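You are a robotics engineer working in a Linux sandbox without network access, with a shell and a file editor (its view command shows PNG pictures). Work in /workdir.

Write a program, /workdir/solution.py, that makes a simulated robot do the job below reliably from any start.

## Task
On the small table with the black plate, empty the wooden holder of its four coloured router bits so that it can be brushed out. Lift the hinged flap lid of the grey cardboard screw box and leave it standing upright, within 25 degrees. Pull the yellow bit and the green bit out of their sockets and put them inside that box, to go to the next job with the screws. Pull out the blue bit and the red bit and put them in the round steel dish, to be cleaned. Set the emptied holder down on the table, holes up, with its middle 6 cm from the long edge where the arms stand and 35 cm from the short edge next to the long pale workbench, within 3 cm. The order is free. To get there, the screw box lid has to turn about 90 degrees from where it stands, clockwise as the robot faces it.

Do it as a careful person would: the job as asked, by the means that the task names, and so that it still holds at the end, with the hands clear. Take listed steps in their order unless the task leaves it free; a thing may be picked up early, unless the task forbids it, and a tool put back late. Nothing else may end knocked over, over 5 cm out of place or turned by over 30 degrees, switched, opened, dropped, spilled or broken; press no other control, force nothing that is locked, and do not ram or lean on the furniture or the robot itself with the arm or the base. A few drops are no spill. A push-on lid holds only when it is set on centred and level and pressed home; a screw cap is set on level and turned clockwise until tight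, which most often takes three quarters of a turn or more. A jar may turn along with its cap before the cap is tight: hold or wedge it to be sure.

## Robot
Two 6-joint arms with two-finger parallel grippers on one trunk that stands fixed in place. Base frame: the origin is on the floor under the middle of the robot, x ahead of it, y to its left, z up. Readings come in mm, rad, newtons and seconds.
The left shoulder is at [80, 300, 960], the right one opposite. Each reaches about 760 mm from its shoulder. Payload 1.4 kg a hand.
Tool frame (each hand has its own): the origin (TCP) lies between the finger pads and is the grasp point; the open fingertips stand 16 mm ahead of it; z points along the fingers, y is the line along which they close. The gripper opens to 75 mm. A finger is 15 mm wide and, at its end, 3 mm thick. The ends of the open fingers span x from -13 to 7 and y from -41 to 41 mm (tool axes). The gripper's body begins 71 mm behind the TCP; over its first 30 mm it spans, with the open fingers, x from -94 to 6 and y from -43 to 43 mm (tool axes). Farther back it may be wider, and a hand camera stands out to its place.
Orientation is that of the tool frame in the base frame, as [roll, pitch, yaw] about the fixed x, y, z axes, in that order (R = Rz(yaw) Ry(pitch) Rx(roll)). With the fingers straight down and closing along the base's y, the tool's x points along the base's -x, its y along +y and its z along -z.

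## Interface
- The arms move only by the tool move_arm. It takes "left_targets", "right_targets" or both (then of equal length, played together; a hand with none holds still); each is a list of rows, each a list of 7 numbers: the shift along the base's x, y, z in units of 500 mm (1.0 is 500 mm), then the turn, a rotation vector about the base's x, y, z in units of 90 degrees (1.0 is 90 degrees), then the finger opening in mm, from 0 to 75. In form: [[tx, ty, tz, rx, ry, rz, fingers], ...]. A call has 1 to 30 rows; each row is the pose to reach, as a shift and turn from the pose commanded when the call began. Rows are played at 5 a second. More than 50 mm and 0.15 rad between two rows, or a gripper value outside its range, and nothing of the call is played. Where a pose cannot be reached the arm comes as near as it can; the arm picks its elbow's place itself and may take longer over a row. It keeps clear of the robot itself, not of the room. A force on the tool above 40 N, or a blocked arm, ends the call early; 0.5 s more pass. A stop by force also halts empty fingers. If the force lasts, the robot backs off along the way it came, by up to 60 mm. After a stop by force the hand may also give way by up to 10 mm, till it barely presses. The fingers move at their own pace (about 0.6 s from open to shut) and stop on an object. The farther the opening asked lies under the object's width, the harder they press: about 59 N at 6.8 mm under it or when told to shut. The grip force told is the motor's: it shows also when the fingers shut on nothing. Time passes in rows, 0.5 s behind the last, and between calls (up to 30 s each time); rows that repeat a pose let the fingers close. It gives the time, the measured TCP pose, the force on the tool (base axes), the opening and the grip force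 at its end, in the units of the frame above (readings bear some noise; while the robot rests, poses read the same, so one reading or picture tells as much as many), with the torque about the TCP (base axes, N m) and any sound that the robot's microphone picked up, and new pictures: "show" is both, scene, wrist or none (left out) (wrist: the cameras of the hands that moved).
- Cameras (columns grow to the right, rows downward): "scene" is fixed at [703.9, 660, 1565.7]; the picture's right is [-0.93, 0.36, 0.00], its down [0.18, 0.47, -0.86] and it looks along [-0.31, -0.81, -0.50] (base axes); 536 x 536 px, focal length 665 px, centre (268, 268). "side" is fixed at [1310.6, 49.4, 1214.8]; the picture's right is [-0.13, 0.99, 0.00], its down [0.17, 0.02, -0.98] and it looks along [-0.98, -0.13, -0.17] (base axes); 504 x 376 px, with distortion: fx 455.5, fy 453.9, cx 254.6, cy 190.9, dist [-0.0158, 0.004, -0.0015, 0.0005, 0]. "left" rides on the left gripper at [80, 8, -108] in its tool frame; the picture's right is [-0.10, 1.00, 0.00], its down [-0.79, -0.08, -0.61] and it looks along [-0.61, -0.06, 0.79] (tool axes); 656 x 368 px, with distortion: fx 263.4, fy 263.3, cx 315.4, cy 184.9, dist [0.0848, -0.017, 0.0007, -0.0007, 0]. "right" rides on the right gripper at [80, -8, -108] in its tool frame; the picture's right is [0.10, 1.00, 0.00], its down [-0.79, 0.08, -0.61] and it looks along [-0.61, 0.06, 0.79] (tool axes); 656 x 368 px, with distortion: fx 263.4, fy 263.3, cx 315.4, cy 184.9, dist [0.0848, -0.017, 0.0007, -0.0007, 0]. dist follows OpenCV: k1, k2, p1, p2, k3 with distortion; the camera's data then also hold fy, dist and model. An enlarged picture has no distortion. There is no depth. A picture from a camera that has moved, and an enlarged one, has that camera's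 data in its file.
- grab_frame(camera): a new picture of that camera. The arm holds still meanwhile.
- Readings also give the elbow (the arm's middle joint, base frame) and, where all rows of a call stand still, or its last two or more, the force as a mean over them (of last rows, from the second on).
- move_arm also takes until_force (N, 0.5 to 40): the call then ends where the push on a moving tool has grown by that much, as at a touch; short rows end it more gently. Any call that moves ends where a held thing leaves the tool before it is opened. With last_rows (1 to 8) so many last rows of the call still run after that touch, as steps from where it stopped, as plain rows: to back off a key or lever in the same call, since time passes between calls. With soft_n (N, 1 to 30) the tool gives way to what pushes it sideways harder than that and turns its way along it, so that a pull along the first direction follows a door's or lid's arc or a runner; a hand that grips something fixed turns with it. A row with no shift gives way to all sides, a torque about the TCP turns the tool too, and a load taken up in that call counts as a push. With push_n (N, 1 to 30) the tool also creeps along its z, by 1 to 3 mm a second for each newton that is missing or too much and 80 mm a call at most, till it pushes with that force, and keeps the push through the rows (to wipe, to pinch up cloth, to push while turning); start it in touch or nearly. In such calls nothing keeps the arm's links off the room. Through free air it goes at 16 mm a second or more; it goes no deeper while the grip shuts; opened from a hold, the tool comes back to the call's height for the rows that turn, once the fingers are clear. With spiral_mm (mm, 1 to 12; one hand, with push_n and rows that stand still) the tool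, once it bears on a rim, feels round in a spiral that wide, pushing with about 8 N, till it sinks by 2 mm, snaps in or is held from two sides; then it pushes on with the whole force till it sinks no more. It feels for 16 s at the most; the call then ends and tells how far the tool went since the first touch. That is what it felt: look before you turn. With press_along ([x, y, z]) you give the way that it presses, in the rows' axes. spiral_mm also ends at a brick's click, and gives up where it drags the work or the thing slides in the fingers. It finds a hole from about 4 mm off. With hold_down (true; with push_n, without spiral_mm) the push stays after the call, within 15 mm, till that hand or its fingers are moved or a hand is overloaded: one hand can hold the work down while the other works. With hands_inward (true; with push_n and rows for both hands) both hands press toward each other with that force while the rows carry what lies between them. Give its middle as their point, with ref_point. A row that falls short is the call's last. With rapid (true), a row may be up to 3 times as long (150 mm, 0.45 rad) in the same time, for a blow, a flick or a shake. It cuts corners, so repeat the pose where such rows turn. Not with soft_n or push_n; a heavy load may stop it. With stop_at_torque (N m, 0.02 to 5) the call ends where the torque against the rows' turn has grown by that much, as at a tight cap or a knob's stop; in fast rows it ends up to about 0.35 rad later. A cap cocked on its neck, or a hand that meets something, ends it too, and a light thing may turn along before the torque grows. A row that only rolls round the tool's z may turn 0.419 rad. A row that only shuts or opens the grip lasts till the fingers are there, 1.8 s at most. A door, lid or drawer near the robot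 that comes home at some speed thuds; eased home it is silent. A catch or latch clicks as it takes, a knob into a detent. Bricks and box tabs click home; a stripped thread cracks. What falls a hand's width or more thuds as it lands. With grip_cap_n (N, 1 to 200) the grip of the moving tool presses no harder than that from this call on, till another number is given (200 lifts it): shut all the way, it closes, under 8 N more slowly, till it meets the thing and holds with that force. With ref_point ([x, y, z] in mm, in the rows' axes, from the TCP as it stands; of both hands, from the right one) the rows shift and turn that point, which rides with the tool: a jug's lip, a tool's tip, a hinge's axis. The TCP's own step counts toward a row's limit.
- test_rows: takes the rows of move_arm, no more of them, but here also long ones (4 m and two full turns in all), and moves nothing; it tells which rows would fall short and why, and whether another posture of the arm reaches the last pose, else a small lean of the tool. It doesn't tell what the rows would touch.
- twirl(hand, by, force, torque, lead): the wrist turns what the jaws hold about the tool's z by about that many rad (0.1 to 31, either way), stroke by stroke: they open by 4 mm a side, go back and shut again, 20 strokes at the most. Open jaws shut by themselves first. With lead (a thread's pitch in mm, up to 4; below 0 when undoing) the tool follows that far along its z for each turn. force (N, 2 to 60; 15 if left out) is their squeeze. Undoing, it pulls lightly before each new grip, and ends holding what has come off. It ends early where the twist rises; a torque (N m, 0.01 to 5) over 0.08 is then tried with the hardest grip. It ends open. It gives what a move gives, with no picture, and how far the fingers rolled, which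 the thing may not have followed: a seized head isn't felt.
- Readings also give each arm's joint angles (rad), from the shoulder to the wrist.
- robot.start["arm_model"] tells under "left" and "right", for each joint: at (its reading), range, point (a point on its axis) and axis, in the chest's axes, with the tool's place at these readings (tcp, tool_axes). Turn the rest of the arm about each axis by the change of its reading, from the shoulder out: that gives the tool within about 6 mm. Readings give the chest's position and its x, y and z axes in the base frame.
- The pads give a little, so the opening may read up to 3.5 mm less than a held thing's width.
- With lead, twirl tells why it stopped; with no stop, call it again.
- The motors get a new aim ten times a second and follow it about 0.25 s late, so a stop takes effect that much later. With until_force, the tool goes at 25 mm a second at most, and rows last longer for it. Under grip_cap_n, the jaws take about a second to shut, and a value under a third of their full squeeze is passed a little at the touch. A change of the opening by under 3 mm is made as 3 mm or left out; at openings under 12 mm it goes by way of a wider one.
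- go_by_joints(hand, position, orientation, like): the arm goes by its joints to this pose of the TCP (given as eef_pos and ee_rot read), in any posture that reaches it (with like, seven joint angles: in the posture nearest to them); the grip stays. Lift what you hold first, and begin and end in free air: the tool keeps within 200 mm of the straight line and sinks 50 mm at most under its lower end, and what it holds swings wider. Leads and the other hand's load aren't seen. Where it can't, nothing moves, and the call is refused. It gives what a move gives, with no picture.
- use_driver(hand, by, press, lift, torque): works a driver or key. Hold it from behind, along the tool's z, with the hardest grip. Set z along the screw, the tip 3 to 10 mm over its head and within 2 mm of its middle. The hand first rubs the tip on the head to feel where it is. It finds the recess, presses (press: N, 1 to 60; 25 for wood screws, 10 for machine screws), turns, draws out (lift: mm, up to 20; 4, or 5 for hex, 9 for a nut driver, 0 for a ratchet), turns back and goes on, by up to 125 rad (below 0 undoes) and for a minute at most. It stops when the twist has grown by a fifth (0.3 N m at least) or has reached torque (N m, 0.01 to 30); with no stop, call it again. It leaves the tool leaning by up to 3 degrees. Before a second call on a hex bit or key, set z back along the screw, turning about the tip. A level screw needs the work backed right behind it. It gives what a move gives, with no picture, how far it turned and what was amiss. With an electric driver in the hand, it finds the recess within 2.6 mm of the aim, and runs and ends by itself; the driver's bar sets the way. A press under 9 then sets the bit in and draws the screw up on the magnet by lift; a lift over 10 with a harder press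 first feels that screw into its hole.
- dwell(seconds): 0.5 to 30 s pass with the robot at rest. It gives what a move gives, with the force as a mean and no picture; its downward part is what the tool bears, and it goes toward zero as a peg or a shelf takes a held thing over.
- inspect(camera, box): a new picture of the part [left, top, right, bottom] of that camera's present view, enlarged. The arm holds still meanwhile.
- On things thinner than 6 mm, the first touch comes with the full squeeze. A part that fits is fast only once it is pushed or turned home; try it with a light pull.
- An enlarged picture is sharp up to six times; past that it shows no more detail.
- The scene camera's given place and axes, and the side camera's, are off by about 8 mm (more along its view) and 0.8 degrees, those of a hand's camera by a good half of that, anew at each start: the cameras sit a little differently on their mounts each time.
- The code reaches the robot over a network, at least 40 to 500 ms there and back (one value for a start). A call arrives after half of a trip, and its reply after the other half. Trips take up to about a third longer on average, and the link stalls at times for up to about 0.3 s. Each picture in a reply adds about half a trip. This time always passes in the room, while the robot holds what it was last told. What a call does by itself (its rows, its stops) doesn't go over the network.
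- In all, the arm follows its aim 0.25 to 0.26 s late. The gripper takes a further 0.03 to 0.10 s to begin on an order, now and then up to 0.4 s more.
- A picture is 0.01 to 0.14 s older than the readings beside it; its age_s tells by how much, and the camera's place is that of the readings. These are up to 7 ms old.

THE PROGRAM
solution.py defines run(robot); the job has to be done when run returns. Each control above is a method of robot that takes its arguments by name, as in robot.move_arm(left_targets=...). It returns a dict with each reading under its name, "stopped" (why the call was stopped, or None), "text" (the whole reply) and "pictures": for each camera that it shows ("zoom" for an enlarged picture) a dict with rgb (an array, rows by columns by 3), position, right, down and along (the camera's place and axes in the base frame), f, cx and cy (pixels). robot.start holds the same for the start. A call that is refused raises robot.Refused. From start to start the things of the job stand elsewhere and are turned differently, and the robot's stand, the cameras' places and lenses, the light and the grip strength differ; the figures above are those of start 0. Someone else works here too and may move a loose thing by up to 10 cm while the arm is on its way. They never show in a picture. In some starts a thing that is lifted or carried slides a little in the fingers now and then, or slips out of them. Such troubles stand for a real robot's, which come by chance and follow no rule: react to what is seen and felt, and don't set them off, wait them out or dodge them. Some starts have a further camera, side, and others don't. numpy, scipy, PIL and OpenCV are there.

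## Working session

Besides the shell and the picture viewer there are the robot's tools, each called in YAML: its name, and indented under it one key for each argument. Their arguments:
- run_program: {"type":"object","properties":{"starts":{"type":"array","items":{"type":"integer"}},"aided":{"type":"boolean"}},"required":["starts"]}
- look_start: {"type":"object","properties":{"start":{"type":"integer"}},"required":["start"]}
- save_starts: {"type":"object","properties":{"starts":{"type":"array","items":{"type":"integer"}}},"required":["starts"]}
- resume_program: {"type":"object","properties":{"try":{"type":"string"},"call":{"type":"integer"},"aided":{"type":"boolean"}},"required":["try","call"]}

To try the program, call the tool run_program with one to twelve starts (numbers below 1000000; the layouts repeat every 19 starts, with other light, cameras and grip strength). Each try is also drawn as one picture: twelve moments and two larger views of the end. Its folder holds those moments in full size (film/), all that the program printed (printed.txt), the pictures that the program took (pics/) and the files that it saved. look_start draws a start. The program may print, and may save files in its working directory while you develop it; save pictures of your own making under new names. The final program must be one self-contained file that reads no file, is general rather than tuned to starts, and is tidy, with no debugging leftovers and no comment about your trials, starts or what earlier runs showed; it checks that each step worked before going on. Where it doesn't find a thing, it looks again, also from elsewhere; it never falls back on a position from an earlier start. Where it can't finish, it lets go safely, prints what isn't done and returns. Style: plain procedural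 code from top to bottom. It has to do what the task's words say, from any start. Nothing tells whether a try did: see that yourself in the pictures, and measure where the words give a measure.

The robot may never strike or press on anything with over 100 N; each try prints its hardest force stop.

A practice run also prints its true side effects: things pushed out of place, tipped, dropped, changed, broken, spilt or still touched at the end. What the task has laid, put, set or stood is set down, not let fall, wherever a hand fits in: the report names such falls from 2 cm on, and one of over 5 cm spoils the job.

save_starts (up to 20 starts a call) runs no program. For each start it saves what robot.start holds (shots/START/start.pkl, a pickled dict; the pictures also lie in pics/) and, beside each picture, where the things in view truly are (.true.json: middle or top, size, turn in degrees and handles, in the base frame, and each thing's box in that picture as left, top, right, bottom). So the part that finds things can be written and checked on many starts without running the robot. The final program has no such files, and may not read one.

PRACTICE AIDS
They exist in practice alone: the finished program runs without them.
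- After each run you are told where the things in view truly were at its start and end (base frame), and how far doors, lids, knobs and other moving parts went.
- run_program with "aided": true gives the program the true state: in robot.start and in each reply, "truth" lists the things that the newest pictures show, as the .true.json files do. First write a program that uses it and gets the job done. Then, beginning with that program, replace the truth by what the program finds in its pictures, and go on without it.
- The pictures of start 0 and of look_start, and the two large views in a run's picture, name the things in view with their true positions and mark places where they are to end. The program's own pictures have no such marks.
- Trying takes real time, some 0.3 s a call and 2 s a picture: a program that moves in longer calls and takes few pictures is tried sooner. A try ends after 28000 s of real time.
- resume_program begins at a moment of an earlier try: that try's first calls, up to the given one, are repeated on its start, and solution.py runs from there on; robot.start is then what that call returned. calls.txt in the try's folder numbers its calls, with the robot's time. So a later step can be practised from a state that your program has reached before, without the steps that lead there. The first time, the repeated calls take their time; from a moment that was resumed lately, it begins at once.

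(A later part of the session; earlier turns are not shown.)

```bash
cd /workdir && wc -l src/*.py && cat build.sh && cat src/a_geom.py src/b_shapes.py
```

```text
  142 src/a_geom.py
  276 src/b_shapes.py
  359 src/c_vision.py
  179 src/d_motion.py
  289 src/e_plan.py
  302 src/f_look.py
  312 src/g_job.py
 1859 total
#!/bin/bash
cd /workdir
if [ "$1" = final ]; then cat src/*.py > solution.py
elif [ "$1" = fake ]; then (cat src/*.py dev.py fake.py; echo "N_DROPS, N_MOVES = $2, $3") > solution.py
else cat src/*.py dev.py > solution.py; fi
python -m py_compile solution.py && rm -rf __pycache__
"""Empties the router bit holder into the screw box and the steel dish, then sets it aside.

Places are in mm in the table's frame: the origin is the corner of its top nearest to the arms
and to the pale workbench, x points away from the arms, y to the left and z up. Every picture
is matched to the known shapes of the table and the things on it, which tells where they are
and where the camera, and with it the hand, truly is.
"""
import itertools

import cv2
import numpy as np
from scipy.optimize import least_squares
from scipy.spatial import ConvexHull
from scipy.spatial.distance import cdist
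from scipy.spatial.transform import Rotation

RANDOM = np.random.default_rng(0)
UP = np.array([0.0, 0.0, 1.0])
SIDE = {"right": -1, "left": 1}
JOINT_LOW = np.array([-2.583, -1.536, 0.58, -1.536, 0.035, -2.059])
JOINT_HIGH = np.array([3.019, 2.059, 3.054, 1.536, 3.107, 2.059])

TABLE = np.array([450.0, 700.0])
HOLDER_GOAL = np.array([60.0, 350.0])
LID_LENGTH, BOX_HEIGHT, SCREW_LEVEL = 98.0, 64.0, 15.0
UPRIGHT = np.pi / 2
DISH_FLOOR, DISH_HEIGHT = 4.0, 41.0
SOCKET_FLOOR, HOLDER_HEIGHT, HOLDER_WIDTH = 6.0, 30.0, 44.0
BIT_MIDDLE = np.array([0.0, 0.0, 35.0])
# A bit's head as (height over its foot, radius), the height to grip it at, its place along the
# holder and its goal.
BITS = {
    "red": {"head": [(40, 8), (65, 8)], "grip": 50, "socket": 48, "goal": "dish"},
    "blue": {"head": [(40, 6), (58, 10.5)], "grip": 54, "socket": 16, "goal": "dish"},
    "green": {"head": [(40, 6.4), (72, 6.4)], "grip": 55, "socket": -48, "goal": "box"},
    "yellow": {"head": [(40, 13.7), (52, 11.5), (57, 5)], "grip": 44, "socket": -16, "goal": "box"},
}


class Trouble(Exception):
    """A step could not be done."""


# ---------------------------------------------------------------- frames and kinematics

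def frame(place=(0, 0, 0), turn=(0, 0, 0)):
    """The 4 x 4 frames with these origins and rotation vectors."""
    place, turn = np.broadcast_arrays(np.asarray(place, float), np.asarray(turn, float))
    result = np.zeros(place.shape[:-1] + (4, 4))
    matrices = Rotation.from_rotvec(turn.reshape(-1, 3).copy()).as_matrix()
    result[..., :3, :3] = matrices.reshape(place.shape + (3,))
    result[..., :3, 3] = place
    result[..., 3, 3] = 1
    return result


def apply(pose, points):
    return np.asarray(points, float) @ np.swapaxes(pose[..., :3, :3], -1, -2) + (
        pose[..., None, :3, 3] if np.ndim(points) > 1 else pose[..., :3, 3])


def shifted(pose, shift):
    return frame(shift) @ pose


def placed(pose, point, target):
    """The pose, shifted so that its own point lies at the target."""
    return shifted(pose, target - apply(pose, point))


def turn_between(start, end):
    change = end[..., :3, :3] @ np.swapaxes(start[..., :3, :3], -1, -2)
    return Rotation.from_matrix(change.reshape(-1, 3, 3)).as_rotvec().reshape(change.shape[:-1])


def blend(start, end, shares):
    """Poses on the straight way from start to end."""
    shares = np.asarray(shares, float)[:, None]
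    poses = frame(turn=shares * turn_between(start, end)) @ start
    poses[:, :3, 3] = start[:3, 3] + shares * (end[:3, 3] - start[:3, 3])
    return poses


def unit(vectors):
    return vectors / np.maximum(np.linalg.norm(vectors, axis=-1, keepdims=True), 1e-9)


def level(angle):
    return np.stack([np.cos(angle), np.sin(angle), np.zeros_like(angle)], -1)


def grid(*axes):
    return np.array(list(itertools.product(*axes)), float)


def forward(hand, joints):
    """The tool's pose in the base frame, and points that stand for the wrist and the forearm."""
    side, joints = SIDE[hand], np.asarray(joints, float)
    out, across = level(-side * joints[..., 0]), level(np.pi / 2 - side * joints[..., 0])
    upper, fore, wrist = np.moveaxis(np.cumsum(joints[..., 1:4], -1), -1, 0)[..., None]

    def link(angle):
        return np.sin(angle) * out + np.cos(angle) * UP

    elbow = np.array([60, 300 * side, 960]) + 20 * out + 264 * link(upper)
    knuckle = elbow + 245 * link(fore) + 60 * link(fore - np.pi / 2)
    swing, roll = side * (joints[..., 4:5] - np.pi / 2), -side * joints[..., 5:6]
    z = np.cos(swing) * link(wrist) + np.sin(swing) * across
    x = np.cos(roll) * link(wrist + np.pi / 2) + np.sin(roll) * np.cross(z, link(wrist + np.pi / 2))
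    pose = frame(knuckle + 74 * link(wrist) + 44 * x + 166.3 * z)
    pose[..., :3, :3] = np.stack([x, np.cross(z, x), z], -1)
    limb = [74 * link(wrist) - length * link(wrist + np.pi / 2) for length in (55, 28, 0)]
    limb += [37 * link(wrist)] + [-length * link(fore) for length in range(0, 200, 35)]
    return pose, knuckle[..., None, :] + np.stack(limb, -2)


def inverse(hand, pose):
    """The joint angles for a pose in the base frame; out of reach, the elbow comes out straight."""
    side, x, z = SIDE[hand], pose[..., :3, 0], pose[..., :3, 2]
    wrist = pose[..., :3, 3] - 44 * x - 166.3 * z - np.array([60, 300 * side, 960])
    bearing = np.arctan2(wrist[..., 1], wrist[..., 0])
    out = level(bearing)
    pitch = np.arctan2((z * out).sum(-1), -z[..., 2])
    swing = np.arcsin(np.clip((z * level(bearing + np.pi / 2)).sum(-1), -1, 1))
    unrolled = -np.cos(pitch)[..., None] * out - np.sin(pitch)[..., None] * UP
    roll = np.arctan2((x * np.cross(z, unrolled)).sum(-1), (x * unrolled).sum(-1))
    ahead = np.hypot(wrist[..., 0], wrist[..., 1]) - 74 * np.sin(pitch) - 20
    above = wrist[..., 2] + 74 * np.cos(pitch)
    span, upper, fore = np.hypot(ahead, above), 264, np.hypot(245, 60)
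    bend = np.arccos(np.clip((span ** 2 - upper ** 2 - fore ** 2) / (2 * upper * fore), -1, 1))
    lift = np.arctan2(ahead, above) - np.arctan2(fore * np.sin(bend), upper + fore * np.cos(bend))
    elbow = bend + np.arctan2(60, 245)
    return np.stack([-side * bearing, lift, elbow, np.pi - pitch - lift - elbow,
                     np.pi / 2 + side * swing, -side * roll], -1)


def attitude(bearing, pitch, swing=0.0, roll=0.0):
    """The tool pointing down, pitched out towards a bearing, swung to the left and rolled."""
    axis = np.eye(3)
    turns = [np.multiply.outer(angle, axis[index]) for angle, index in
             ((bearing, 2), (np.pi - np.asarray(pitch), 1), (-np.asarray(swing), 0), (roll, 2))]
    return frame(turn=turns[0]) @ frame(turn=turns[1]) @ frame(turn=turns[2]) @ frame(turn=turns[3])


# ---------------------------------------------------------------- shapes

def solid(corners):
    """A convex solid: its corners and the planes that bound it."""
    hull = ConvexHull(np.asarray(corners, float))
    return hull.points[hull.vertices], np.unique(hull.equations.round(4), axis=0)


def block(xs, ys, zs):
    return solid(grid(xs, ys, zs))


def moved(pose, solids):
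    return [(apply(pose, corners), planes @ np.linalg.inv(pose)) for corners, planes in solids]


def ring(radius, height, middle=(0, 0), count=12):
    """The corners of a closed ring; the last is the first again."""
    return radius * level(np.linspace(0, 2 * np.pi, count + 1)) + np.array([*middle, height])


def lathe(profile):
    return solid(np.concatenate([ring(radius, height)[1:] for height, radius in profile]))


def rectangle(xs, ys, z):
    return [(xs[i], ys[j], z) for i, j in ((0, 0), (1, 0), (1, 1), (0, 1), (0, 0))]


def strokes(lines, spacing):
    """Points along polylines, each with the line's direction, as rows of six numbers."""
    rows = []
    for line in lines:
        line = np.asarray(line, float)
        for start, end in zip(line, line[1:]):
            count = max(1, round(np.linalg.norm(end - start) / spacing))
            points = start + (np.arange(count)[:, None] + 0.5) / count * (end - start)
            rows.append(np.hstack([points, np.tile(unit(end - start), (count, 1))]))
    return np.concatenate(rows)


def circle(radius, height, middle=(0, 0), count=12):
    angles = np.linspace(0, 2 * np.pi, count, endpoint=False)
    return np.hstack([radius * level(angles) + [*middle, height], level(angles + np.pi / 2)])


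def shape(edges, solids, patches, profiles=()):
    """What is known of a rigid part: edges, solids, coloured spots and turned profiles."""
    return {"edges": np.concatenate(edges), "solids": solids, "profiles": profiles,
            "patches": {colour: np.asarray(spots, float) for colour, spots in patches.items()}}


def table_shape():
    tracks = [[(450, y - 13.5, 0), (85, y - 13.5, 0), (85, y + 13.5, 0), (450, y + 13.5, 0)]
              for y in (129.6, 569)]
    edges = [strokes([rectangle((-3, TABLE[0]), (-2, TABLE[1] + 1), 0)], 14), strokes(tracks, 24),
             strokes([rectangle((112.6, 367.6), (190.3, 509), 0)], 8)]
    black = grid((140, 190, 290, 340), np.linspace(205, 495, 7), [0])
    pale = np.concatenate([grid((25, 95, 385, 425), np.linspace(170, 530, 6), [0]),
                           grid(np.linspace(40, 400, 6), (30, 172, 528, 670), [0])])
    return shape(edges, [], {"black": black, "pale": pale})


def box_shape():
    """The box has its open front towards +x and its hinge along the top of its -x end."""
    flank = [(-57.5, 0), (57.5, 0), (57.5, 33), (41, BOX_HEIGHT), (-57.5, BOX_HEIGHT), (-57.5, 0)]
    lines = [[(x, y, z) for x, z in flank] for y in (-40.5, 40.5)]
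    lines += [[(x, -40.5, z), (x, 40.5, z)] for x, z in flank[:3] + flank[4:5]]
    lines += [[(-56, y, z), (39, y, z)] for y in (-40.6, 40.6) for z in (13.3, 18)]
    solids = [solid([(x, y * side, z) for x, z in flank for y in (39, 40.5)]) for side in (-1, 1)]
    solids += [block((-57.5, -56), (-40, 40), (0, BOX_HEIGHT)), block((56, 57.5), (-40, 40), (0, 33)),
               block((-57, 57), (-40, 40), (0, SCREW_LEVEL))]
    grey = np.concatenate([grid((-45, -10, 25), (-40.7, 40.7), (7, 56)),
                           grid([-57.7], (-20, 20), (10, 54))])
    screws = grid((-35, -5, 20, 45), (-24, 0, 24), [SCREW_LEVEL + 1])
    return shape([strokes(lines, 6)], solids, {"grey": grey, "black": screws})


def lid_shape():
    """The lid runs from its hinge along +x, printed side up."""
    rim = [(0, -40), (94.5, -40), (98, -20), (98, -12), (93.5, -7), (92, 0), (93.5, 7), (98, 12),
           (98, 40), (0, 40)]
    badge = [(3.5, -20), (9.5, -28), (21, -28), (27, -20), (21, -12.3), (9.5, -12.3), (3.5, -20)]
    lines = [[(x, y, 1) for x, y in rim], [(x, y, 1.3) for x, y in badge]]
    lines += [rectangle((42, 72), (-21, 21), z) for z in (-0.3, 1.3)]
    lines += [[(x, -10, 1.3), (x, 15, 1.3)] for x in (18, 21.5)]
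    ink = [(7, -20, 1.3), (15, -26, 1.3), (15, -14, 1.3), (24, -20, 1.3), (20, -4, 1.3), (20, 8, 1.3)]
    grey = grid((34, 57, 86), (-31, 31), (-0.3, 1.3))
    return shape([strokes(lines, 5)], [block((0, LID_LENGTH), (-40, 40), (0, 1))],
                 {"ink": ink, "grey": grey})


def holder_shape():
    """The holder lies along its y."""
    lines = [rectangle((-22, 22), (-70, 70), z) for z in (0, HOLDER_HEIGHT)]
    lines += [[(x, y, 0), (x, y, HOLDER_HEIGHT)] for x in (-22, 22) for y in (-70, 70)]
    holes = [circle(7.5, HOLDER_HEIGHT + 0.2, (0, bit["socket"]), 8) for bit in BITS.values()]
    along = np.linspace(-64, 64, 5)
    wood = np.concatenate([grid((-15, 15), along, [HOLDER_HEIGHT + 0.3]),
                           grid((-22.3, 22.3), along, [15]), grid((-11, 11), (-70.3, 70.3), [15])])
    return shape([strokes(lines, 6)] + holes, [block((-22, 22), (-70, 70), (0, HOLDER_HEIGHT))],
                 {"wood": wood})


def dish_shape():
    foot, brim = ring(51, 0), ring(73.5, 40.5)
    walls = [solid([corner * scale for corner in (foot[i], foot[i + 1], brim[i], brim[i + 1])
                    for scale in (np.ones(3), np.array([0.98, 0.98, 1]))]) for i in range(12)]
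    edges = [circle(71.7, DISH_HEIGHT, count=72), circle(50, DISH_FLOOR, count=18)]
    return shape(edges, walls, {}, [[(10, 57.5), (38, 71.3)]])


def bit_shape(colour):
    """A bit stands along its z."""
    head = BITS[colour]["head"]
    shank = [(0, 6), (head[0][0], 6)]
    heights = np.linspace(head[0][0] + 4, head[-1][0] - 4, 3)
    paint = [ring(np.interp(z, *zip(*head)) + 0.3, z, count=6)[1:] for z in heights]
    if head[0][1] > 12:
        paint.append(ring(11, head[0][0] - 0.3)[1:])
    steel = [ring(6.3, z, count=4)[1:] for z in (4, 14, 24, 34)]
    edges = [circle(radius + 0.2, height) for height, radius in (shank[0], head[0], head[-1])]
    return shape(edges, [lathe(shank), lathe(head)],
                 {colour: np.concatenate(paint), "grey": np.concatenate(steel)}, [shank, head])


def resting_poses(colour):
    """The ways in which a bit can lie or stand on its head, as (height of its middle, tilt)."""
    profile = [(0, 6), *BITS[colour]["head"]]
    faces = ConvexHull([(z, side * radius) for z, radius in profile for side in (-1, 1)]).equations
    return [(-along * BIT_MIDDLE[2] - offset, np.arccos(-along))
            for along, out, offset in faces if out > 0.1 or along > 0.99]


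SHAPES = {"table": table_shape(), "box": box_shape(), "lid": lid_shape(), "holder": holder_shape(),
          "dish": dish_shape(), **{colour: bit_shape(colour) for colour in BITS}}
# The drill on the table's far corner, and what lies on the pale workbench.
CLUTTER = [block((310, 480), (450, 730), (0, 95)), block((-50, 700), (-600, -230), (0, 90))]
# A finger's plate as (z, x of its slanting edge, thickness) in the tool's frame.
FINGER = np.array([(16, -4.5, 2), (-13, -29.5, 7), (-27, -45, 13), (-42, -65, 20), (-54, -94, 25.5),
                   (-70, -94, 25.5)])


def finger_edges(gap):
    """The outlines that the hand's camera sees of the fingers."""
    outer = [(6.5, 1.8, 15.3), (6.5, 3.5, 8), (6.5, 7.2, -13), (6.5, 11.1, -22), (6.5, 18.5, -40)]
    inner = [(6.5, 0, 15.3), (-5, 0, 15.3), (-14, 0, 6), (-26.9, 0, -13), (-35.9, 0, -27)]
    return strokes([[(x, side * (gap / 2 + y), z) for x, y, z in line]
                    for line in (outer, inner) for side in (-1, 1)], 2)


def hand_solids(gap):
    solids = [block((-94, 8), (-46, 46), (-92, -61))]
    for side, (near, far) in itertools.product((-1, 1), zip(FINGER, FINGER[1:])):
        solids.append(solid([(x, side * (gap / 2 + y), z) for z, slant, thick in (near, far)
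                             for x in (slant, 6.5) for y in (0, thick)]))
    return solids


def hand_balls(gap):
    """Balls (x, y, z, radius) that fill the hand and its camera, too close for a wall to pass."""
    balls, z = [], 15.0
    while z > -70:
        slant, thick = (np.interp(-z, -FINGER[:, 0], FINGER[:, column]) for column in (1, 2))
        radius = min(thick / 2, 4.5)
        xs = np.linspace(slant + radius, 6.5 - radius, int((6.5 - slant) / (8 + radius)) + 2)
        balls += [(x, side * (gap / 2 + y), z, radius)
                  for x in xs for y in {radius, thick - radius} for side in (-1, 1)]
        z -= 1.5 * radius + 1
    balls += [(x, y, -78, 13) for x in np.linspace(-83, -5, 6) for y in np.linspace(-32, 32, 5)]
    balls += [(-44, 0, -110, 34), (-44, 0, -140, 34), (-84, 0, -100, 20), (86, 0, -120, 24)]
    balls += [(x, 0, -123, 14) for x in range(-5, 75, 13)]
    return np.array(balls, float)


def load_balls(name, grip):
    """Balls that fill a bit or the holder, which has this pose in the tool's frame."""
    if name == "holder":
        balls = grid((-17, -6, 6, 17), np.linspace(-65, 65, 14), (5, HOLDER_HEIGHT - 5), [5])
    else:
        heights, radii = np.array(BITS[name]["head"]).T
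        rims = [(z, 6) for z in range(3, 40, 6)]
        rims += [(z, np.interp(z, heights, radii)) for z in np.linspace(heights[0] + 2, heights[-1] - 3, 6)]
        points = np.concatenate([ring(radius - 3, z, count=6)[1:] for z, radius in rims])
        balls = np.pad(points, [(0, 0), (0, 1)], constant_values=3)
    return np.hstack([apply(grip, balls[:, :3]), balls[:, 3:]])


def parts(world, name, place=None):
    """The rigid parts of a thing as (shape's name, pose); a place is x, y, heading and more."""
    if name == "table":
        return [("table", np.eye(4))]
    place = world["places"][name] if place is None else place
    pose = frame([place[0], place[1], 0], place[2] * UP)
    if name == "box":
        return [("box", pose), ("lid", pose @ frame([-57.5, 0, BOX_HEIGHT], [0, -place[3], 0]))]
    if name == "holder":
        return [("holder", pose)] + [(colour, pose @ frame([0, BITS[colour]["socket"], SOCKET_FLOOR]))
                                     for colour in world["socketed"]]
    if name in BITS:
        return [(name, pose @ frame(place[3] * UP, [0, place[4], 0]) @ frame(-BIT_MIDDLE))]
    return [(name, pose)]


def obstacles(world, without=()):
    """The solids of all things whose places are known, but for the parts named."""
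    return [body for name in world["places"] for part, pose in parts(world, name)
            if part not in without for body in moved(pose, SHAPES[part]["solids"])]


def pose_of(world, name):
    """The pose of a thing or of a part of one."""
    return dict(piece for thing in ["table", *world["places"]] for piece in parts(world, thing))[name]


def without(world, names):
    return {**world, "places": {name: place for name, place in world["places"].items() if name not in names}}


def over(world, name, points):
    """Which points lie over the dish's floor, the box's floor or the holder."""
    x, y, _ = np.abs(apply(np.linalg.inv(pose_of(world, name)), points)).T
    if name == "dish":
        return np.hypot(x, y) < 64
    return (x < 56) & (y < 39) if name == "box" else (x < 22) & (y < 70)


def ground(world, points):
    """The height at which something would lie at these points."""
    heights = np.zeros(len(points))
    for name, place in world["places"].items():
        if name == "box":
            heights[over(world, name, points)] = SCREW_LEVEL if place[3] > 0.6 else BOX_HEIGHT + 1
        elif name not in BITS:
            heights[over(world, name, points)] = DISH_FLOOR if name == "dish" else HOLDER_HEIGHT
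    return heights


def lowest(poses, balls):
    """For each pose, how far over the table the balls stay."""
    return (poses[..., 2, :3] @ balls[:, :3].T + poses[..., 2, 3:] - balls[:, 3]).min(-1)


def distances(points, radii, solids, enough):
    """The distance from each ball to the nearest solid, up to what is enough."""
    axes = np.moveaxis(points, -1, 0).astype(np.float32, order="C")
    radii = np.broadcast_to(radii.astype(np.float32), axes.shape[1:])
    gaps, reaches = np.full(radii.shape, enough, np.float32), radii + np.float32(enough)
    for corners, planes in solids:
        low, high = np.float32([corners.min(0), corners.max(0)])
        near = axes[2] - reaches < high[2]
        for axis in (0, 1):
            near &= (axes[axis] + reaches > low[axis]) & (axes[axis] - reaches < high[axis])
        if near.any():
            close = points[near]
            beyond = (planes[:, :3] @ close.T + planes[:, 3:]).max(0)
            outside = np.linalg.norm(close - close.clip(low, high), axis=1)
            beyond = np.where(beyond > 0, np.maximum(beyond, outside), beyond)
            gaps[near] = np.minimum(gaps[near], beyond - radii[near])
    return gaps


def hidden(points, eye, solids):
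    """Which points a solid hides from the eye."""
    rays = unit(eye - points)
    starts, lengths = points + rays, np.linalg.norm(eye - points, axis=1)
    result = np.zeros(len(points), bool)
    for _, planes in solids:
        height, slope = planes[:, :3] @ starts.T + planes[:, 3:], planes[:, :3] @ rays.T
        crossing = -height / np.where(np.abs(slope) < 1e-9, 1e-9, slope)
        enter = np.where(slope < 0, crossing, 0).max(0).clip(0)
        leave = np.minimum(np.where(slope < 0, np.inf, crossing).min(0), lengths - 25)
        result |= leave > enter + 0.3
    return result
```

```bash
cd /workdir && cat src/d_motion.py src/e_plan.py
```

```text
# ---------------------------------------------------------------- moving the arms

# How far each joint stays behind its command, by its friction.
FRICTION = np.array([4, 13, 10, 8, 4, 4]) / 1000
JOINT_ROOM = 0.05
LIMB_RADIUS = 39
# How far a held thing may slide between the pads on its way.
SLIDE = 20


def reach(arm, poses):
    """The joint readings at which the tool has these poses, and the room left to their limits."""
    joints = inverse(arm["hand"], arm["base"] @ poses) - arm["offsets"]
    return joints, np.minimum(joints - JOINT_LOW, JOINT_HIGH - joints).min(-1)


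def pose_at(arm, joints):
    return np.linalg.inv(arm["base"]) @ forward(arm["hand"], joints + arm["offsets"])[0]


def tool_pose(arm):
    return pose_at(arm, arm["joints"])


def note(arm, reply):
    arm["joints"] = np.delete(reply[arm["hand"] + "_joint angles"], 2)
    arm["gap"] = reply[arm["hand"] + "_finger_gap"]


def recalibrate(arm, pose):
    """Fits the table's place and the joints' offsets to the poses at which the tool was seen."""
    arm["sightings"] = arm["sightings"][-15:] + [(arm["joints"], pose)]
    joints, poses = map(np.array, zip(*arm["sightings"]))
    weights = np.append(np.ones(len(joints) - 1), 6)[:, None]
    spreads = np.array([10, 10, 10, 0.015, 0.015, 0.015, 0.01, 0.01, 0.01, 0.03, 0.03, 0.03])

    def misfit(numbers):
        change = numbers * spreads
        arm["base"] = arm["first base"] @ frame([*TABLE / 2, 0]) @ frame(change[:3], change[3:6]) @ frame([*-TABLE / 2, 0])
        arm["offsets"] = change[6:]
        expected = pose_at(arm, joints)
        errors = np.hstack([(expected - poses)[:, :3, 3] / 3, turn_between(poses, expected) / 0.015])
        return np.append(errors * weights, numbers)

    misfit(least_squares(misfit, np.zeros(12)).x)


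def surroundings(arm, world, but=()):
    return obstacles(world, but) + CLUTTER + arm["neighbour"]


def clearance(arm, poses, balls, solids, enough, slack=0):
    """For each pose, how far the balls and the forearm keep from the solids and the table.

    The table counts as lower by the slack.
    """
    limb = forward(arm["hand"], inverse(arm["hand"], arm["base"] @ poses))[1]
    points = np.concatenate([apply(poses, balls[:, :3]), apply(np.linalg.inv(arm["base"]), limb)], -2)
    radii = np.append(balls[:, 3], np.full(limb.shape[-2], LIMB_RADIUS))
    return np.minimum(distances(points, radii, solids, enough), points[..., 2] - radii + slack).min(-1)


def subdivide(arm, corners, step):
    """Joint angles along a way, so that the tool goes at most this many mm from one to the next.

    The steps are shorter where the elbow is stretched.
    """
    path = []
    for start, end in zip(corners, corners[1:]):
        joints = np.linspace(start, end, 21)
        poses = forward(arm["hand"], joints)[0]
        lengths = np.max([np.linalg.norm(np.diff(poses[:, :3, 3], axis=0), axis=1),
                          np.linalg.norm(turn_between(poses[:-1], poses[1:]), axis=1) * 320,
                          np.abs(np.diff(joints[:, 2])) * 250 / joints[1:, 2] ** 4], axis=0)
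        covered = np.append(0, np.cumsum(lengths + 1e-6))
        marks = np.linspace(0, covered[-1], int(covered[-1] / step) + 2)[1:]
        path.extend(start + np.outer(np.interp(marks, covered, np.linspace(0, 1, 21)), end - start))


def play(robot, arm, commands):
    """Plays these joint angles as rows, and sees that the arm gets there with what it holds."""
    hand, commands = arm["hand"], subdivide(arm, [arm["command"], *commands], 45)
    for part in np.array_split(commands, (len(commands) + 21) // 22):
        start, poses = forward(hand, arm["command"])[0], forward(hand, part)[0]
        rows = np.column_stack([(poses - start)[:, :3, 3] / 500, turn_between(start, poses) / (np.pi / 2),
                                np.full(len(part), arm["opening"])])
        reply = robot.move_arm(**{hand + "_targets": rows.tolist()})
        note(arm, reply)
        arm["command"] = part[-1]
        slipped = arm["load"] and arm["gap"] < 6
        if reply["stopped"]:
            arm["command"] = arm["joints"]
        if reply["stopped"] or slipped or np.abs(arm["joints"] - part[-1]).max() > 0.18:
            arm["target"] = arm["joints"]
            raise Trouble(f"the {hand} hand has lost its hold" if slipped else
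                          f"the {hand} arm stopped short: {reply['stopped'] or 'it is held back'}")


def drive(robot, arm, corners, step):
    """Moves through these joint angles, leading each joint by as much as it will lag."""
    path = subdivide(arm, [arm["target"], *corners], step)
    lead, commands = arm["command"] - arm["target"], []
    for joints, change in zip(path, np.diff(path, axis=0, prepend=[arm["target"]])):
        lead = np.clip(lead + 6 * change, arm["sag"] - FRICTION, arm["sag"] + FRICTION)
        commands.append(joints + lead)
    arm["target"] = path[-1]
    play(robot, arm, commands)
    arm["sag"] = arm["sag"] + 0.25 * np.clip(arm["target"] - arm["joints"], -0.04, 0.04)


def settle(robot, arm, tolerance):
    """Nudges the joints that have come to rest beside their target."""
    for nudges in range(4):
        miss = np.linalg.norm((pose_at(arm, arm["target"]) - tool_pose(arm))[:3, 3])
        if miss < tolerance or nudges == 3:
            break
        error = arm["target"] - arm["joints"]
        sense = np.sign(error)
        lag = sense * (arm["command"] - arm["joints"] - arm["sag"])
        lead = arm["sag"] + sense * np.clip(lag, FRICTION, 3.5 * FRICTION)
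        play(robot, arm, [np.where(np.abs(error) > 0.0018, arm["target"] + lead, arm["command"])])
    if miss > 10:
        raise Trouble(f"the {arm['hand']} arm is held {miss:.0f} mm off its way")


def follow(robot, arm, poses, step=10):
    joints, room = reach(arm, np.asarray(poses))
    if room.min() < 0:
        raise Trouble("the way has got out of reach")
    drive(robot, arm, joints, step)


def set_fingers(robot, arm, opening):
    if opening != arm["opening"]:
        arm["opening"] = opening
        play(robot, arm, [arm["command"]] * 3)


def hazards(arm, world):
    """What has to be kept apart on a way through the air, as (balls, solids, weight).

    What the hand holds may slide down, and a thing whose place is unsure may be anywhere near it.
    """
    balls, solids = hand_balls(max(arm["gap"], arm["opening"])), surroundings(arm, world, arm["load"][:1])
    pairs = []
    if arm["load"]:
        name, grip = arm["load"]
        pairs.append((load_balls(name, grip @ frame(-SLIDE * UP)), solids, 0.5))
        balls = np.vstack([balls, load_balls(name, grip)])
    for name in world["unsure"] & {*world["places"]} - {*arm["load"][:1]}:
        corners = np.concatenate([each for each, _ in obstacles(without(world, {*world["places"]} - {name}))])
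        pairs.append((balls, [block(*zip(corners.min(0) - 100, corners.max(0) + [100, 100, 0]))], 0.1))
    return [(balls, solids, 1), *pairs]


def travel(robot, arm, world, goal):
    """Goes to these joint angles through free air, in as low an arch as clears all things."""
    def raised(joints, lift):
        straight, room = reach(arm, shifted(pose_at(arm, joints), lift * UP))
        if room > 0.02 and straight[2] > 0.95:
            return straight
        return joints - np.array([0, lift / 500, 0, 0, 0, 0])

    def spare(poses, balls, solids, weight):
        gaps, places = clearance(arm, poses, balls, solids, 25), poses[:, :3, 3]
        wanted = [gaps[end] - 2 + 0.2 * np.linalg.norm(places - places[end], axis=1) for end in (0, -1)]
        return weight * (gaps - np.minimum(np.minimum(*wanted), 20)).min()

    start, arches, pairs = arm["target"], [], hazards(arm, world)
    for first, second in sorted(grid(*[(0, 30, 60, 100, 150)] * 2), key=sum):
        corners = [raised(start, first)] * bool(first) + [raised(goal, second)] * bool(second) + [goal]
        poses = pose_at(arm, np.vstack([start, subdivide(arm, [start, *corners], 12)]))
        arches.append((min(spare(poses, *pair) for pair in pairs), corners))
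        if arches[-1][0] >= 0:
            break
    drive(robot, arm, max(arches, key=lambda arch: arch[0])[1], 32)


# ---------------------------------------------------------------- planning

# The point of the pads that takes a thing, in the tool's frame.
PAD = np.array([-3.0, 0.0, 3.0])
# The bounds of the tool's pitch, swing and roll.
ATTITUDES = [(0.1, 1.75), (-1.4, 1.4), (-2.0, 2.0)]


def attitudes(arm, point, pitch, swing, roll):
    """The attitudes of the tool near a point."""
    x, y, _ = point - apply(np.linalg.inv(arm["base"]), [60, 300 * SIDE[arm["hand"]], 960])
    return attitude(np.arctan2(y, x) - 0.25 * np.sin(swing), pitch, swing, roll)


def at(turns, point, targets):
    """The attitudes, shifted so that the tool's own point lies at the targets."""
    return frame(targets - turns[..., :3, :3] @ point) @ turns


def lifted(poses, heights):
    return frame(np.multiply.outer(heights, UP)) @ poses


def judge(arm, ways, merits, tests, margin, keep):
    """The best few of many ways, each a row of tool poses: their numbers, merits and fitness.

    A test is (which poses, balls, solids, slack). A way loses merit for coming closer to a
    solid or the table than the margin, for bringing a joint near to its limit, and for
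    stretching the elbow, which makes the arm unsteady.
    """
    joints, room = reach(arm, ways)
    room, stretch = room.min(-1) - JOINT_ROOM, np.maximum(1 - joints[..., 2].min(-1), 0)
    merits = merits - 20 * np.maximum(0.15 - room, 0) - 130 * stretch ** 2 + (300 * room - 30) * (room < 0)
    totals, gaps = np.full(len(ways), -np.inf), np.full(len(ways), float(margin))
    for batch in np.array_split(np.argsort(-merits), len(ways) // 100 + 1):
        bar, totals[batch] = np.sort(totals)[-keep], merits[batch]
        for which, balls, solids, slack in tests:
            batch = batch[totals[batch] > bar]
            if len(batch):
                gaps[batch] = np.minimum(gaps[batch], clearance(
                    arm, ways[batch][:, which], balls, solids, margin, slack).min(-1))
                totals[batch] = merits[batch] - 30 * (1 - gaps[batch] / margin) ** 2 - 30 * (gaps[batch] < 0)
    best = np.argsort(-totals)[:keep]
    return best, totals[best], (gaps[best] > 0) & (room[best] > 0) & (totals[best] > -80)


def choose(arm, ways, merits, tests, margin):
    """The best of these ways as a plan, or None."""
    best, totals, fit = judge(arm, ways, merits, tests, margin, 1)
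    return {"arm": arm, "way": ways[best[0]], "merit": totals[0]} if fit[0] else None


def optimise(arm, bounds, propose, tests, margin):
    """The best plan of those that propose(numbers) makes from numbers within the bounds, or None."""
    low, high = np.array(bounds, float).T
    numbers = RANDOM.uniform(low, high, (3000, len(low)))
    for spread, keep in ((0.06, 40), (0.05, 30), (0.04, 24), (0.03, 20), (0.02, 16), (0.01, 12), (0.01, 8)):
        best = numbers[judge(arm, *propose(*numbers.T), tests, margin, keep)[0]]
        one, other = best[RANDOM.integers(0, keep, (2, 300))]
        scatter = RANDOM.normal(0, spread * (high - low), one.shape) + 0.5 * (one - other) * RANDOM.random((300, 1))
        numbers = np.vstack([best, np.clip(np.resize(best, scatter.shape) + scatter, low, high)])
    return choose(arm, *propose(*numbers.T), tests, margin)


def length_of(colour):
    return BITS[colour]["head"][-1][0]


def by_ends(name, grip):
    """Whether this is a bit with one end on each pad."""
    return name in BITS and abs(grip[1, 2]) > 0.7


def width_of(name, grip):
    """How wide a thing is between the pads."""
    if name == "holder":
        return HOLDER_WIDTH
    return length_of(name) if by_ends(name, grip) else 2 * max(radius for _, radius in BITS[name]["head"])


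def squared(name, grip):
    """A thing's pose in the tool's frame, once the closing pads have centred and squared it."""
    middle = 48
    if name == "holder" or by_ends(name, grip):
        face, middle = (grip[:3, 0], 19) if name == "holder" else (grip[:3, 2], length_of(name) / 2)
        grip = frame(turn=np.cross(face, [0, np.sign(face[1]), 0])) @ grip
    return shifted(grip, [0, -apply(grip, middle * UP)[1], 0])


def grip_choices(world, name):
    """The ways to grip a thing, as rows of height, slant, roll, opening and how ill they suit.

    A loose bit may also be taken by its shank or, where it lies along a wall, by its ends.
    """
    width = width_of(name, np.eye(4))
    if name == "holder":
        return [(19, slant, 0, width + 24, abs(slant) / 30) for slant in range(-60, 61, 10)]
    if name in world["socketed"]:
        return [(BITS[name]["grip"], slant, 0, width + 11, slant / 30) for slant in range(15, 66, 10)]
    length, slants = length_of(name), range(-165, 166, 15)
    return ([(46, slant, 0, width + 15, 0) for slant in slants]
            + [(height, slant, 0, 27, (46 - height) / 6) for height in (27, 10) for slant in slants]
            + [(length / 2, 90, roll, min(length + 14, 75), 4 + max(length - 61, 0)) for roll in (-90, 90)])


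def plan_grips(arm, world, name):
    """The best way to grip a bit or the holder for each of the choices, best first.

    The fingertips stay above the floor, yet have to reach past a loose bit's axis, or it would
    be squeezed out.
    """
    pose, plans = pose_of(world, name), []
    loose = name in BITS and name not in world["socketed"]
    floor = ground(without(world, [name]), pose[None, :3, 3])[0] * loose
    walls = [body for body in surroundings(arm, world, [name]) if body[0][:, 2].max() > floor + 1]
    bearings = grid((90, 270), range(-32, 33, 8)) if name == "holder" else grid(range(0, 360, 6), [0])
    headings, leans = np.radians(bearings).T
    for height, slant, roll, opening, awkward in grip_choices(world, name):
        balls = hand_balls(opening)
        grips = pose @ at(attitude(headings, np.radians(slant), leans, np.radians(roll)), PAD, height * UP)
        rise = np.maximum(floor + 1 - lowest(grips, balls[balls[:, 2] > 0]), 0)
        grips = lifted(grips, rise)
        merits = -rise - awkward - 40 * np.abs(leans)
        if loose:
            tips = apply(np.linalg.inv(pose) @ grips, [(-4.5, 0, 16), (6.5, 0, 16)])
            bite = (np.sign(slant) * tips * level(headings)[:, None]).sum(-1).max(1)
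            merits = np.where((bite > 3) & (rise < 14), merits / 2 - 2 * np.maximum(7 - bite, 0), -np.inf)
        ways = np.stack([lifted(grips @ frame([0, 0, -40]), 10), lifted(grips @ frame([0, 0, -20]), 5),
                         grips, lifted(grips, 20), lifted(grips, 48)], 1)
        tests = [(slice(0, 3), balls, walls, 7), (slice(3, 5), hand_balls(opening - 11), walls, 0)]
        plan = choose(arm, ways, merits, tests, 7)
        if plan:
            plans.append({**plan, "thing": name, "key": 2, "opening": opening})
    return sorted(plans, key=lambda plan: -plan["merit"])


def plan_laying(arm, world, colour, grip, goal):
    """The best way to lay a bit, held in this grip, into the dish or the box, or on the table.

    It is let go as low as the hand allows, and leaning to a side where it has room to lie down.
    """
    floor, rim, spots = {"dish": (DISH_FLOOR, DISH_HEIGHT, [(-20, 20), (-20, 20)]),
                         "box": (SCREW_LEVEL, BOX_HEIGHT, [(-32, 32), (-18, 18)]),
                         "table": (0, 0, [(110, 280), (150, 450)])}[goal]
    middle, length = np.mean(spots, axis=1), length_of(colour)
    pose, opening = pose_of(world, goal), min(width_of(colour, grip) + 12, 75)
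    load, balls = load_balls(colour, grip), hand_balls(opening)

    def propose(pitch, swing, roll, x, y, extra):
        turns = attitudes(arm, apply(pose, [*middle, 0]), pitch, swing, roll)
        ends = at(turns, apply(grip, 32 * UP), apply(pose, np.column_stack([x, y, 0 * x])))
        low = np.minimum(lowest(ends, load), lowest(ends, balls[balls[:, 2] > 0]) - 3)
        ends = lifted(ends, floor + 2 - low + np.maximum(extra, 0))
        fall = apply(ends, apply(grip, 38 * UP))[:, 2] - floor - 9
        rise = np.maximum(rim + 12 - lowest(ends, load), 30)
        merits = -0.25 * fall - 0.6 * np.maximum(fall - 16, 0) - 20 * np.maximum(fall - 40, 0)
        lean, foot = np.moveaxis((np.linalg.inv(pose) @ ends @ grip)[:, :2, 2:], -1, 0)
        overhang = np.abs(foot + length * unit(lean) - middle) - np.ptp(spots, axis=1) / 2 - 19
        merits -= 0.4 * overhang.clip(0, 30).max(1) + 60 * np.maximum(0.3 - np.linalg.norm(lean, axis=1), 0)
        return (np.stack([lifted(ends, share * rise) for share in (1, 0.6, 0.3, 0)], 1),
                merits - 0.05 * np.hypot(x - middle[0], y - middle[1]))

    walls = [body for body in surroundings(arm, world, [colour]) if body[0][:, 2].max() > floor + 1]
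    tests = [([3], load, walls, 10), ([3], balls, walls, 10), (slice(0, 3), np.vstack([load, balls]), walls, 10)]
    plan = optimise(arm, [*ATTITUDES, *spots, (-10, 28)], propose, tests, 9)
    return plan and {**plan, "thing": goal, "key": 3, "opening": opening}


def plan_standing(arm, world, grip, spots):
    """The best way to stand the holder, held in this grip, on one of these spots."""
    spot, heading = (np.array(each) for each in zip(*itertools.product(spots, np.radians(range(-180, 180, 5)))))
    ends = frame(np.pad(spot, [(0, 0), (0, 1)]), np.outer(heading, UP)) @ np.linalg.inv(grip)
    ways = np.stack([lifted(ends, height) for height in (35, 15, 5, 0)], 1)
    turned = np.degrees(np.arccos(np.cos(heading - world["places"]["holder"][2])))
    merits = -0.1 * turned - 10 * (turned > 22) - np.hypot(*(spot - HOLDER_GOAL).T) ** 0.7
    solids = surroundings(arm, world, ["holder"])
    tests = [(slice(0, 4), hand_balls(68), solids, 6), ([3], load_balls("holder", grip), solids, 10)]
    plan = choose(arm, ways, merits, tests, 8)
    return plan and {**plan, "thing": "table", "key": 3, "opening": 68}


def plan_put(arm, world, name, grip):
    if name == "holder":
        return plan_standing(arm, world, grip, HOLDER_GOAL + grid((0, -9), (0, -9, 9)))
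    return plan_laying(arm, world, name, grip, BITS[name]["goal"])


def plan_taking(arms, world, name, plan_use):
    """The grip, by either arm, with which a thing is best taken up for what plan_use plans."""
    best, best_merit = None, -np.inf
    for arm, handicap in zip(arms, (0, 8)):
        for plan in plan_grips(arm, world, name)[:6]:
            if plan["merit"] - handicap - 3 > best_merit:
                grip = squared(name, np.linalg.inv(plan["way"][2]) @ pose_of(world, name))
                use = plan_use(arm, world, name, grip)
                if use and plan["merit"] + use["merit"] - handicap > best_merit:
                    best, best_merit = plan, plan["merit"] + use["merit"] - handicap
    return best


def plan_push(arm, world, tip, pusher, rest, opening):
    """The best way to push the lid upright with the balls of a pusher that ends in this tip."""
    place, balls = world["places"]["box"], np.vstack([pusher, rest])
    sense = np.sign(UPRIGHT - place[3])
    angles = np.linspace(place[3], UPRIGHT + 0.07 * sense, int(abs(UPRIGHT - place[3]) / 0.2) + 3)
    lids = np.array([parts(world, "box", [*place[:3], angle])[1][1] for angle in angles])

    def propose(pitch, swing, roll, across, hook, entry):
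        turns, way, sinks = attitudes(arm, lids[0, :3, 3], pitch, swing, roll), [], []
        edge = LID_LENGTH - np.interp(across, [-40, -20, -12, 0, 12], [3.5, 0, 0, 6, 0])
        for lid, share in zip(lids, np.clip(angles / 0.6, 0, 1)):
            depth = hook + share * (22 - hook)
            tips = at(turns, tip, apply(lid, np.column_stack([edge - depth, across, 0 * edge])))
            along, aside, above = np.moveaxis(apply(np.linalg.inv(lid) @ tips, pusher[:, :3]), -1, 0)
            under = (along - pusher[:, 3] < LID_LENGTH) & (along > -20) & (np.abs(aside) - pusher[:, 3] < 42)
            sinks.append(np.where(under, sense * above + pusher[:, 3], 0).max(-1))
            way.append(frame(np.outer(-sense * sinks[-1], lid[:3, 2])) @ tips)
        start, back = shifted(way[0], -7 * sense * lids[0, :3, 2]), shifted(way[-1], -15 * sense * lids[-1, :3, 2])
        before = frame(np.outer(hook + 10, lids[0, :3, 0])) @ start
        outside = frame(28 * (np.outer(np.cos(entry), lids[0, :3, 0]) + np.outer(np.sin(entry), UP))) @ before
        merits = -0.3 * sinks[0] - 0.15 * np.max(sinks, axis=0) - 0.15 * (16 - hook) ** 2 - 0.002 * across ** 2
        return np.stack([outside, before, start, *way, back, shifted(back, 35 * lids[-1, :3, 0])], 1), merits

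    solids = surroundings(arm, world, ["lid"])
    tests = [([2], balls, solids, 0), ([0], balls + [0, 0, 0, 6], surroundings(arm, world), 0),
             (slice(1, None), balls, solids, 0)]
    tests += [([index], rest, moved(lid, SHAPES["lid"]["solids"]), 0)
              for index, lid in enumerate([lids[0], lids[0], *lids, lids[-1], lids[-1]], 1)]
    plan = optimise(arm, [*ATTITUDES, (-32, 32), (7, 16), (0, 1.2)], propose, tests, 8)
    return plan and {**plan, "thing": "box", "key": 2, "opening": opening}


def plan_finger_push(arm, world):
    """The best way to push the lid upright with the shut fingers, or with one of the open ones."""
    plans = []
    for opening, side in ((0, 0), (70, -1), (70, 1)):
        balls = hand_balls(opening)
        pushing = (balls[:, 2] > -60) & (side * balls[:, 1] >= 0)
        tip = np.array([1, side * opening / 2, 16])
        plans.append(plan_push(arm, world, tip, balls[pushing], balls[~pushing], opening))
    return max(filter(None, plans), key=lambda plan: plan["merit"], default=None)


def plan_shank_push(arm, world, colour, grip):
    """The best way to push the lid upright with the shank of a bit that is held in this grip."""
    if by_ends(colour, grip):
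        return None
    gone = {**without(world, [colour]), "socketed": [each for each in world["socketed"] if each != colour]}
    return plan_push(arm, gone, grip[:3, 3], load_balls(colour, grip), hand_balls(width_of(colour, grip)), 0)


def choose_in_air(arm, world, poses, merits, margin):
    """The joint angles for the best of these poses that is clear of all things, or None."""
    tests = [([0], balls, solids, 0) for balls, solids, _ in hazards(arm, world)]
    plan = choose(arm, poses[:, None], merits, tests, margin)
    return plan and reach(arm, plan["way"][0])[0]


def plan_close_view(arm, world, pose):
    """A pose in free air near this one, from which the hand's camera sees where the fingers go."""
    back, aside, rise = grid((30, 55, 80, 110, 140), (0, 20, 45), (0, 20, 45, 75)).T
    poses = lifted(pose @ frame(np.column_stack([aside, 0 * back, -back])), rise)
    x, y, z = apply(np.linalg.inv(poses @ arm["mount"]), apply(pose, PAD)).T
    merits = -40 * np.abs(y / z + 0.25) - 5 * np.abs(x / z) - (back + aside + rise) / 25
    return choose_in_air(arm, world, poses, merits, 25)


def plan_overview(arm, world, point):
    """A pose well above the things, from which the hand's camera looks steeply at a point.

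    The box's lid is not looked at edge-on. The holder, if held, is kept level and looked past.
    """
    turns = attitudes(arm, point, *np.radians(grid(range(10, 81, 10), range(-40, 41, 20), range(-90, 91, 30))).T)
    holds_holder = arm["load"][:1] == ("holder",)
    sight = unit(np.array([0.6 * holds_holder, -0.3, 1]))
    poses = np.concatenate([at(turns, apply(arm["mount"], distance * sight), point) for distance in (280, 330)])
    steepness = -(poses @ arm["mount"])[:, 2, :3] @ sight
    eyes = (poses @ arm["mount"])[:, :3, 3]
    blind = hidden(np.tile(point, (len(poses), 1)), eyes, obstacles(world))
    effort = np.abs(reach(arm, poses)[0] - arm["target"]).max(1)
    merits = 10 * steepness - 5 * blind - effort + RANDOM.random(len(poses))
    if "box" in world["places"] and over(world, "box", [point])[0]:
        lid = pose_of(world, "lid")
        merits += 12 * np.minimum(np.abs(unit(eyes - lid[:3, 3]) @ lid[:3, 2]), 0.4)
    if holds_holder:
        merits += 15 * (poses @ arm["load"][1])[:, 2, 2]
    return choose_in_air(arm, world, poses, merits, 60)
```

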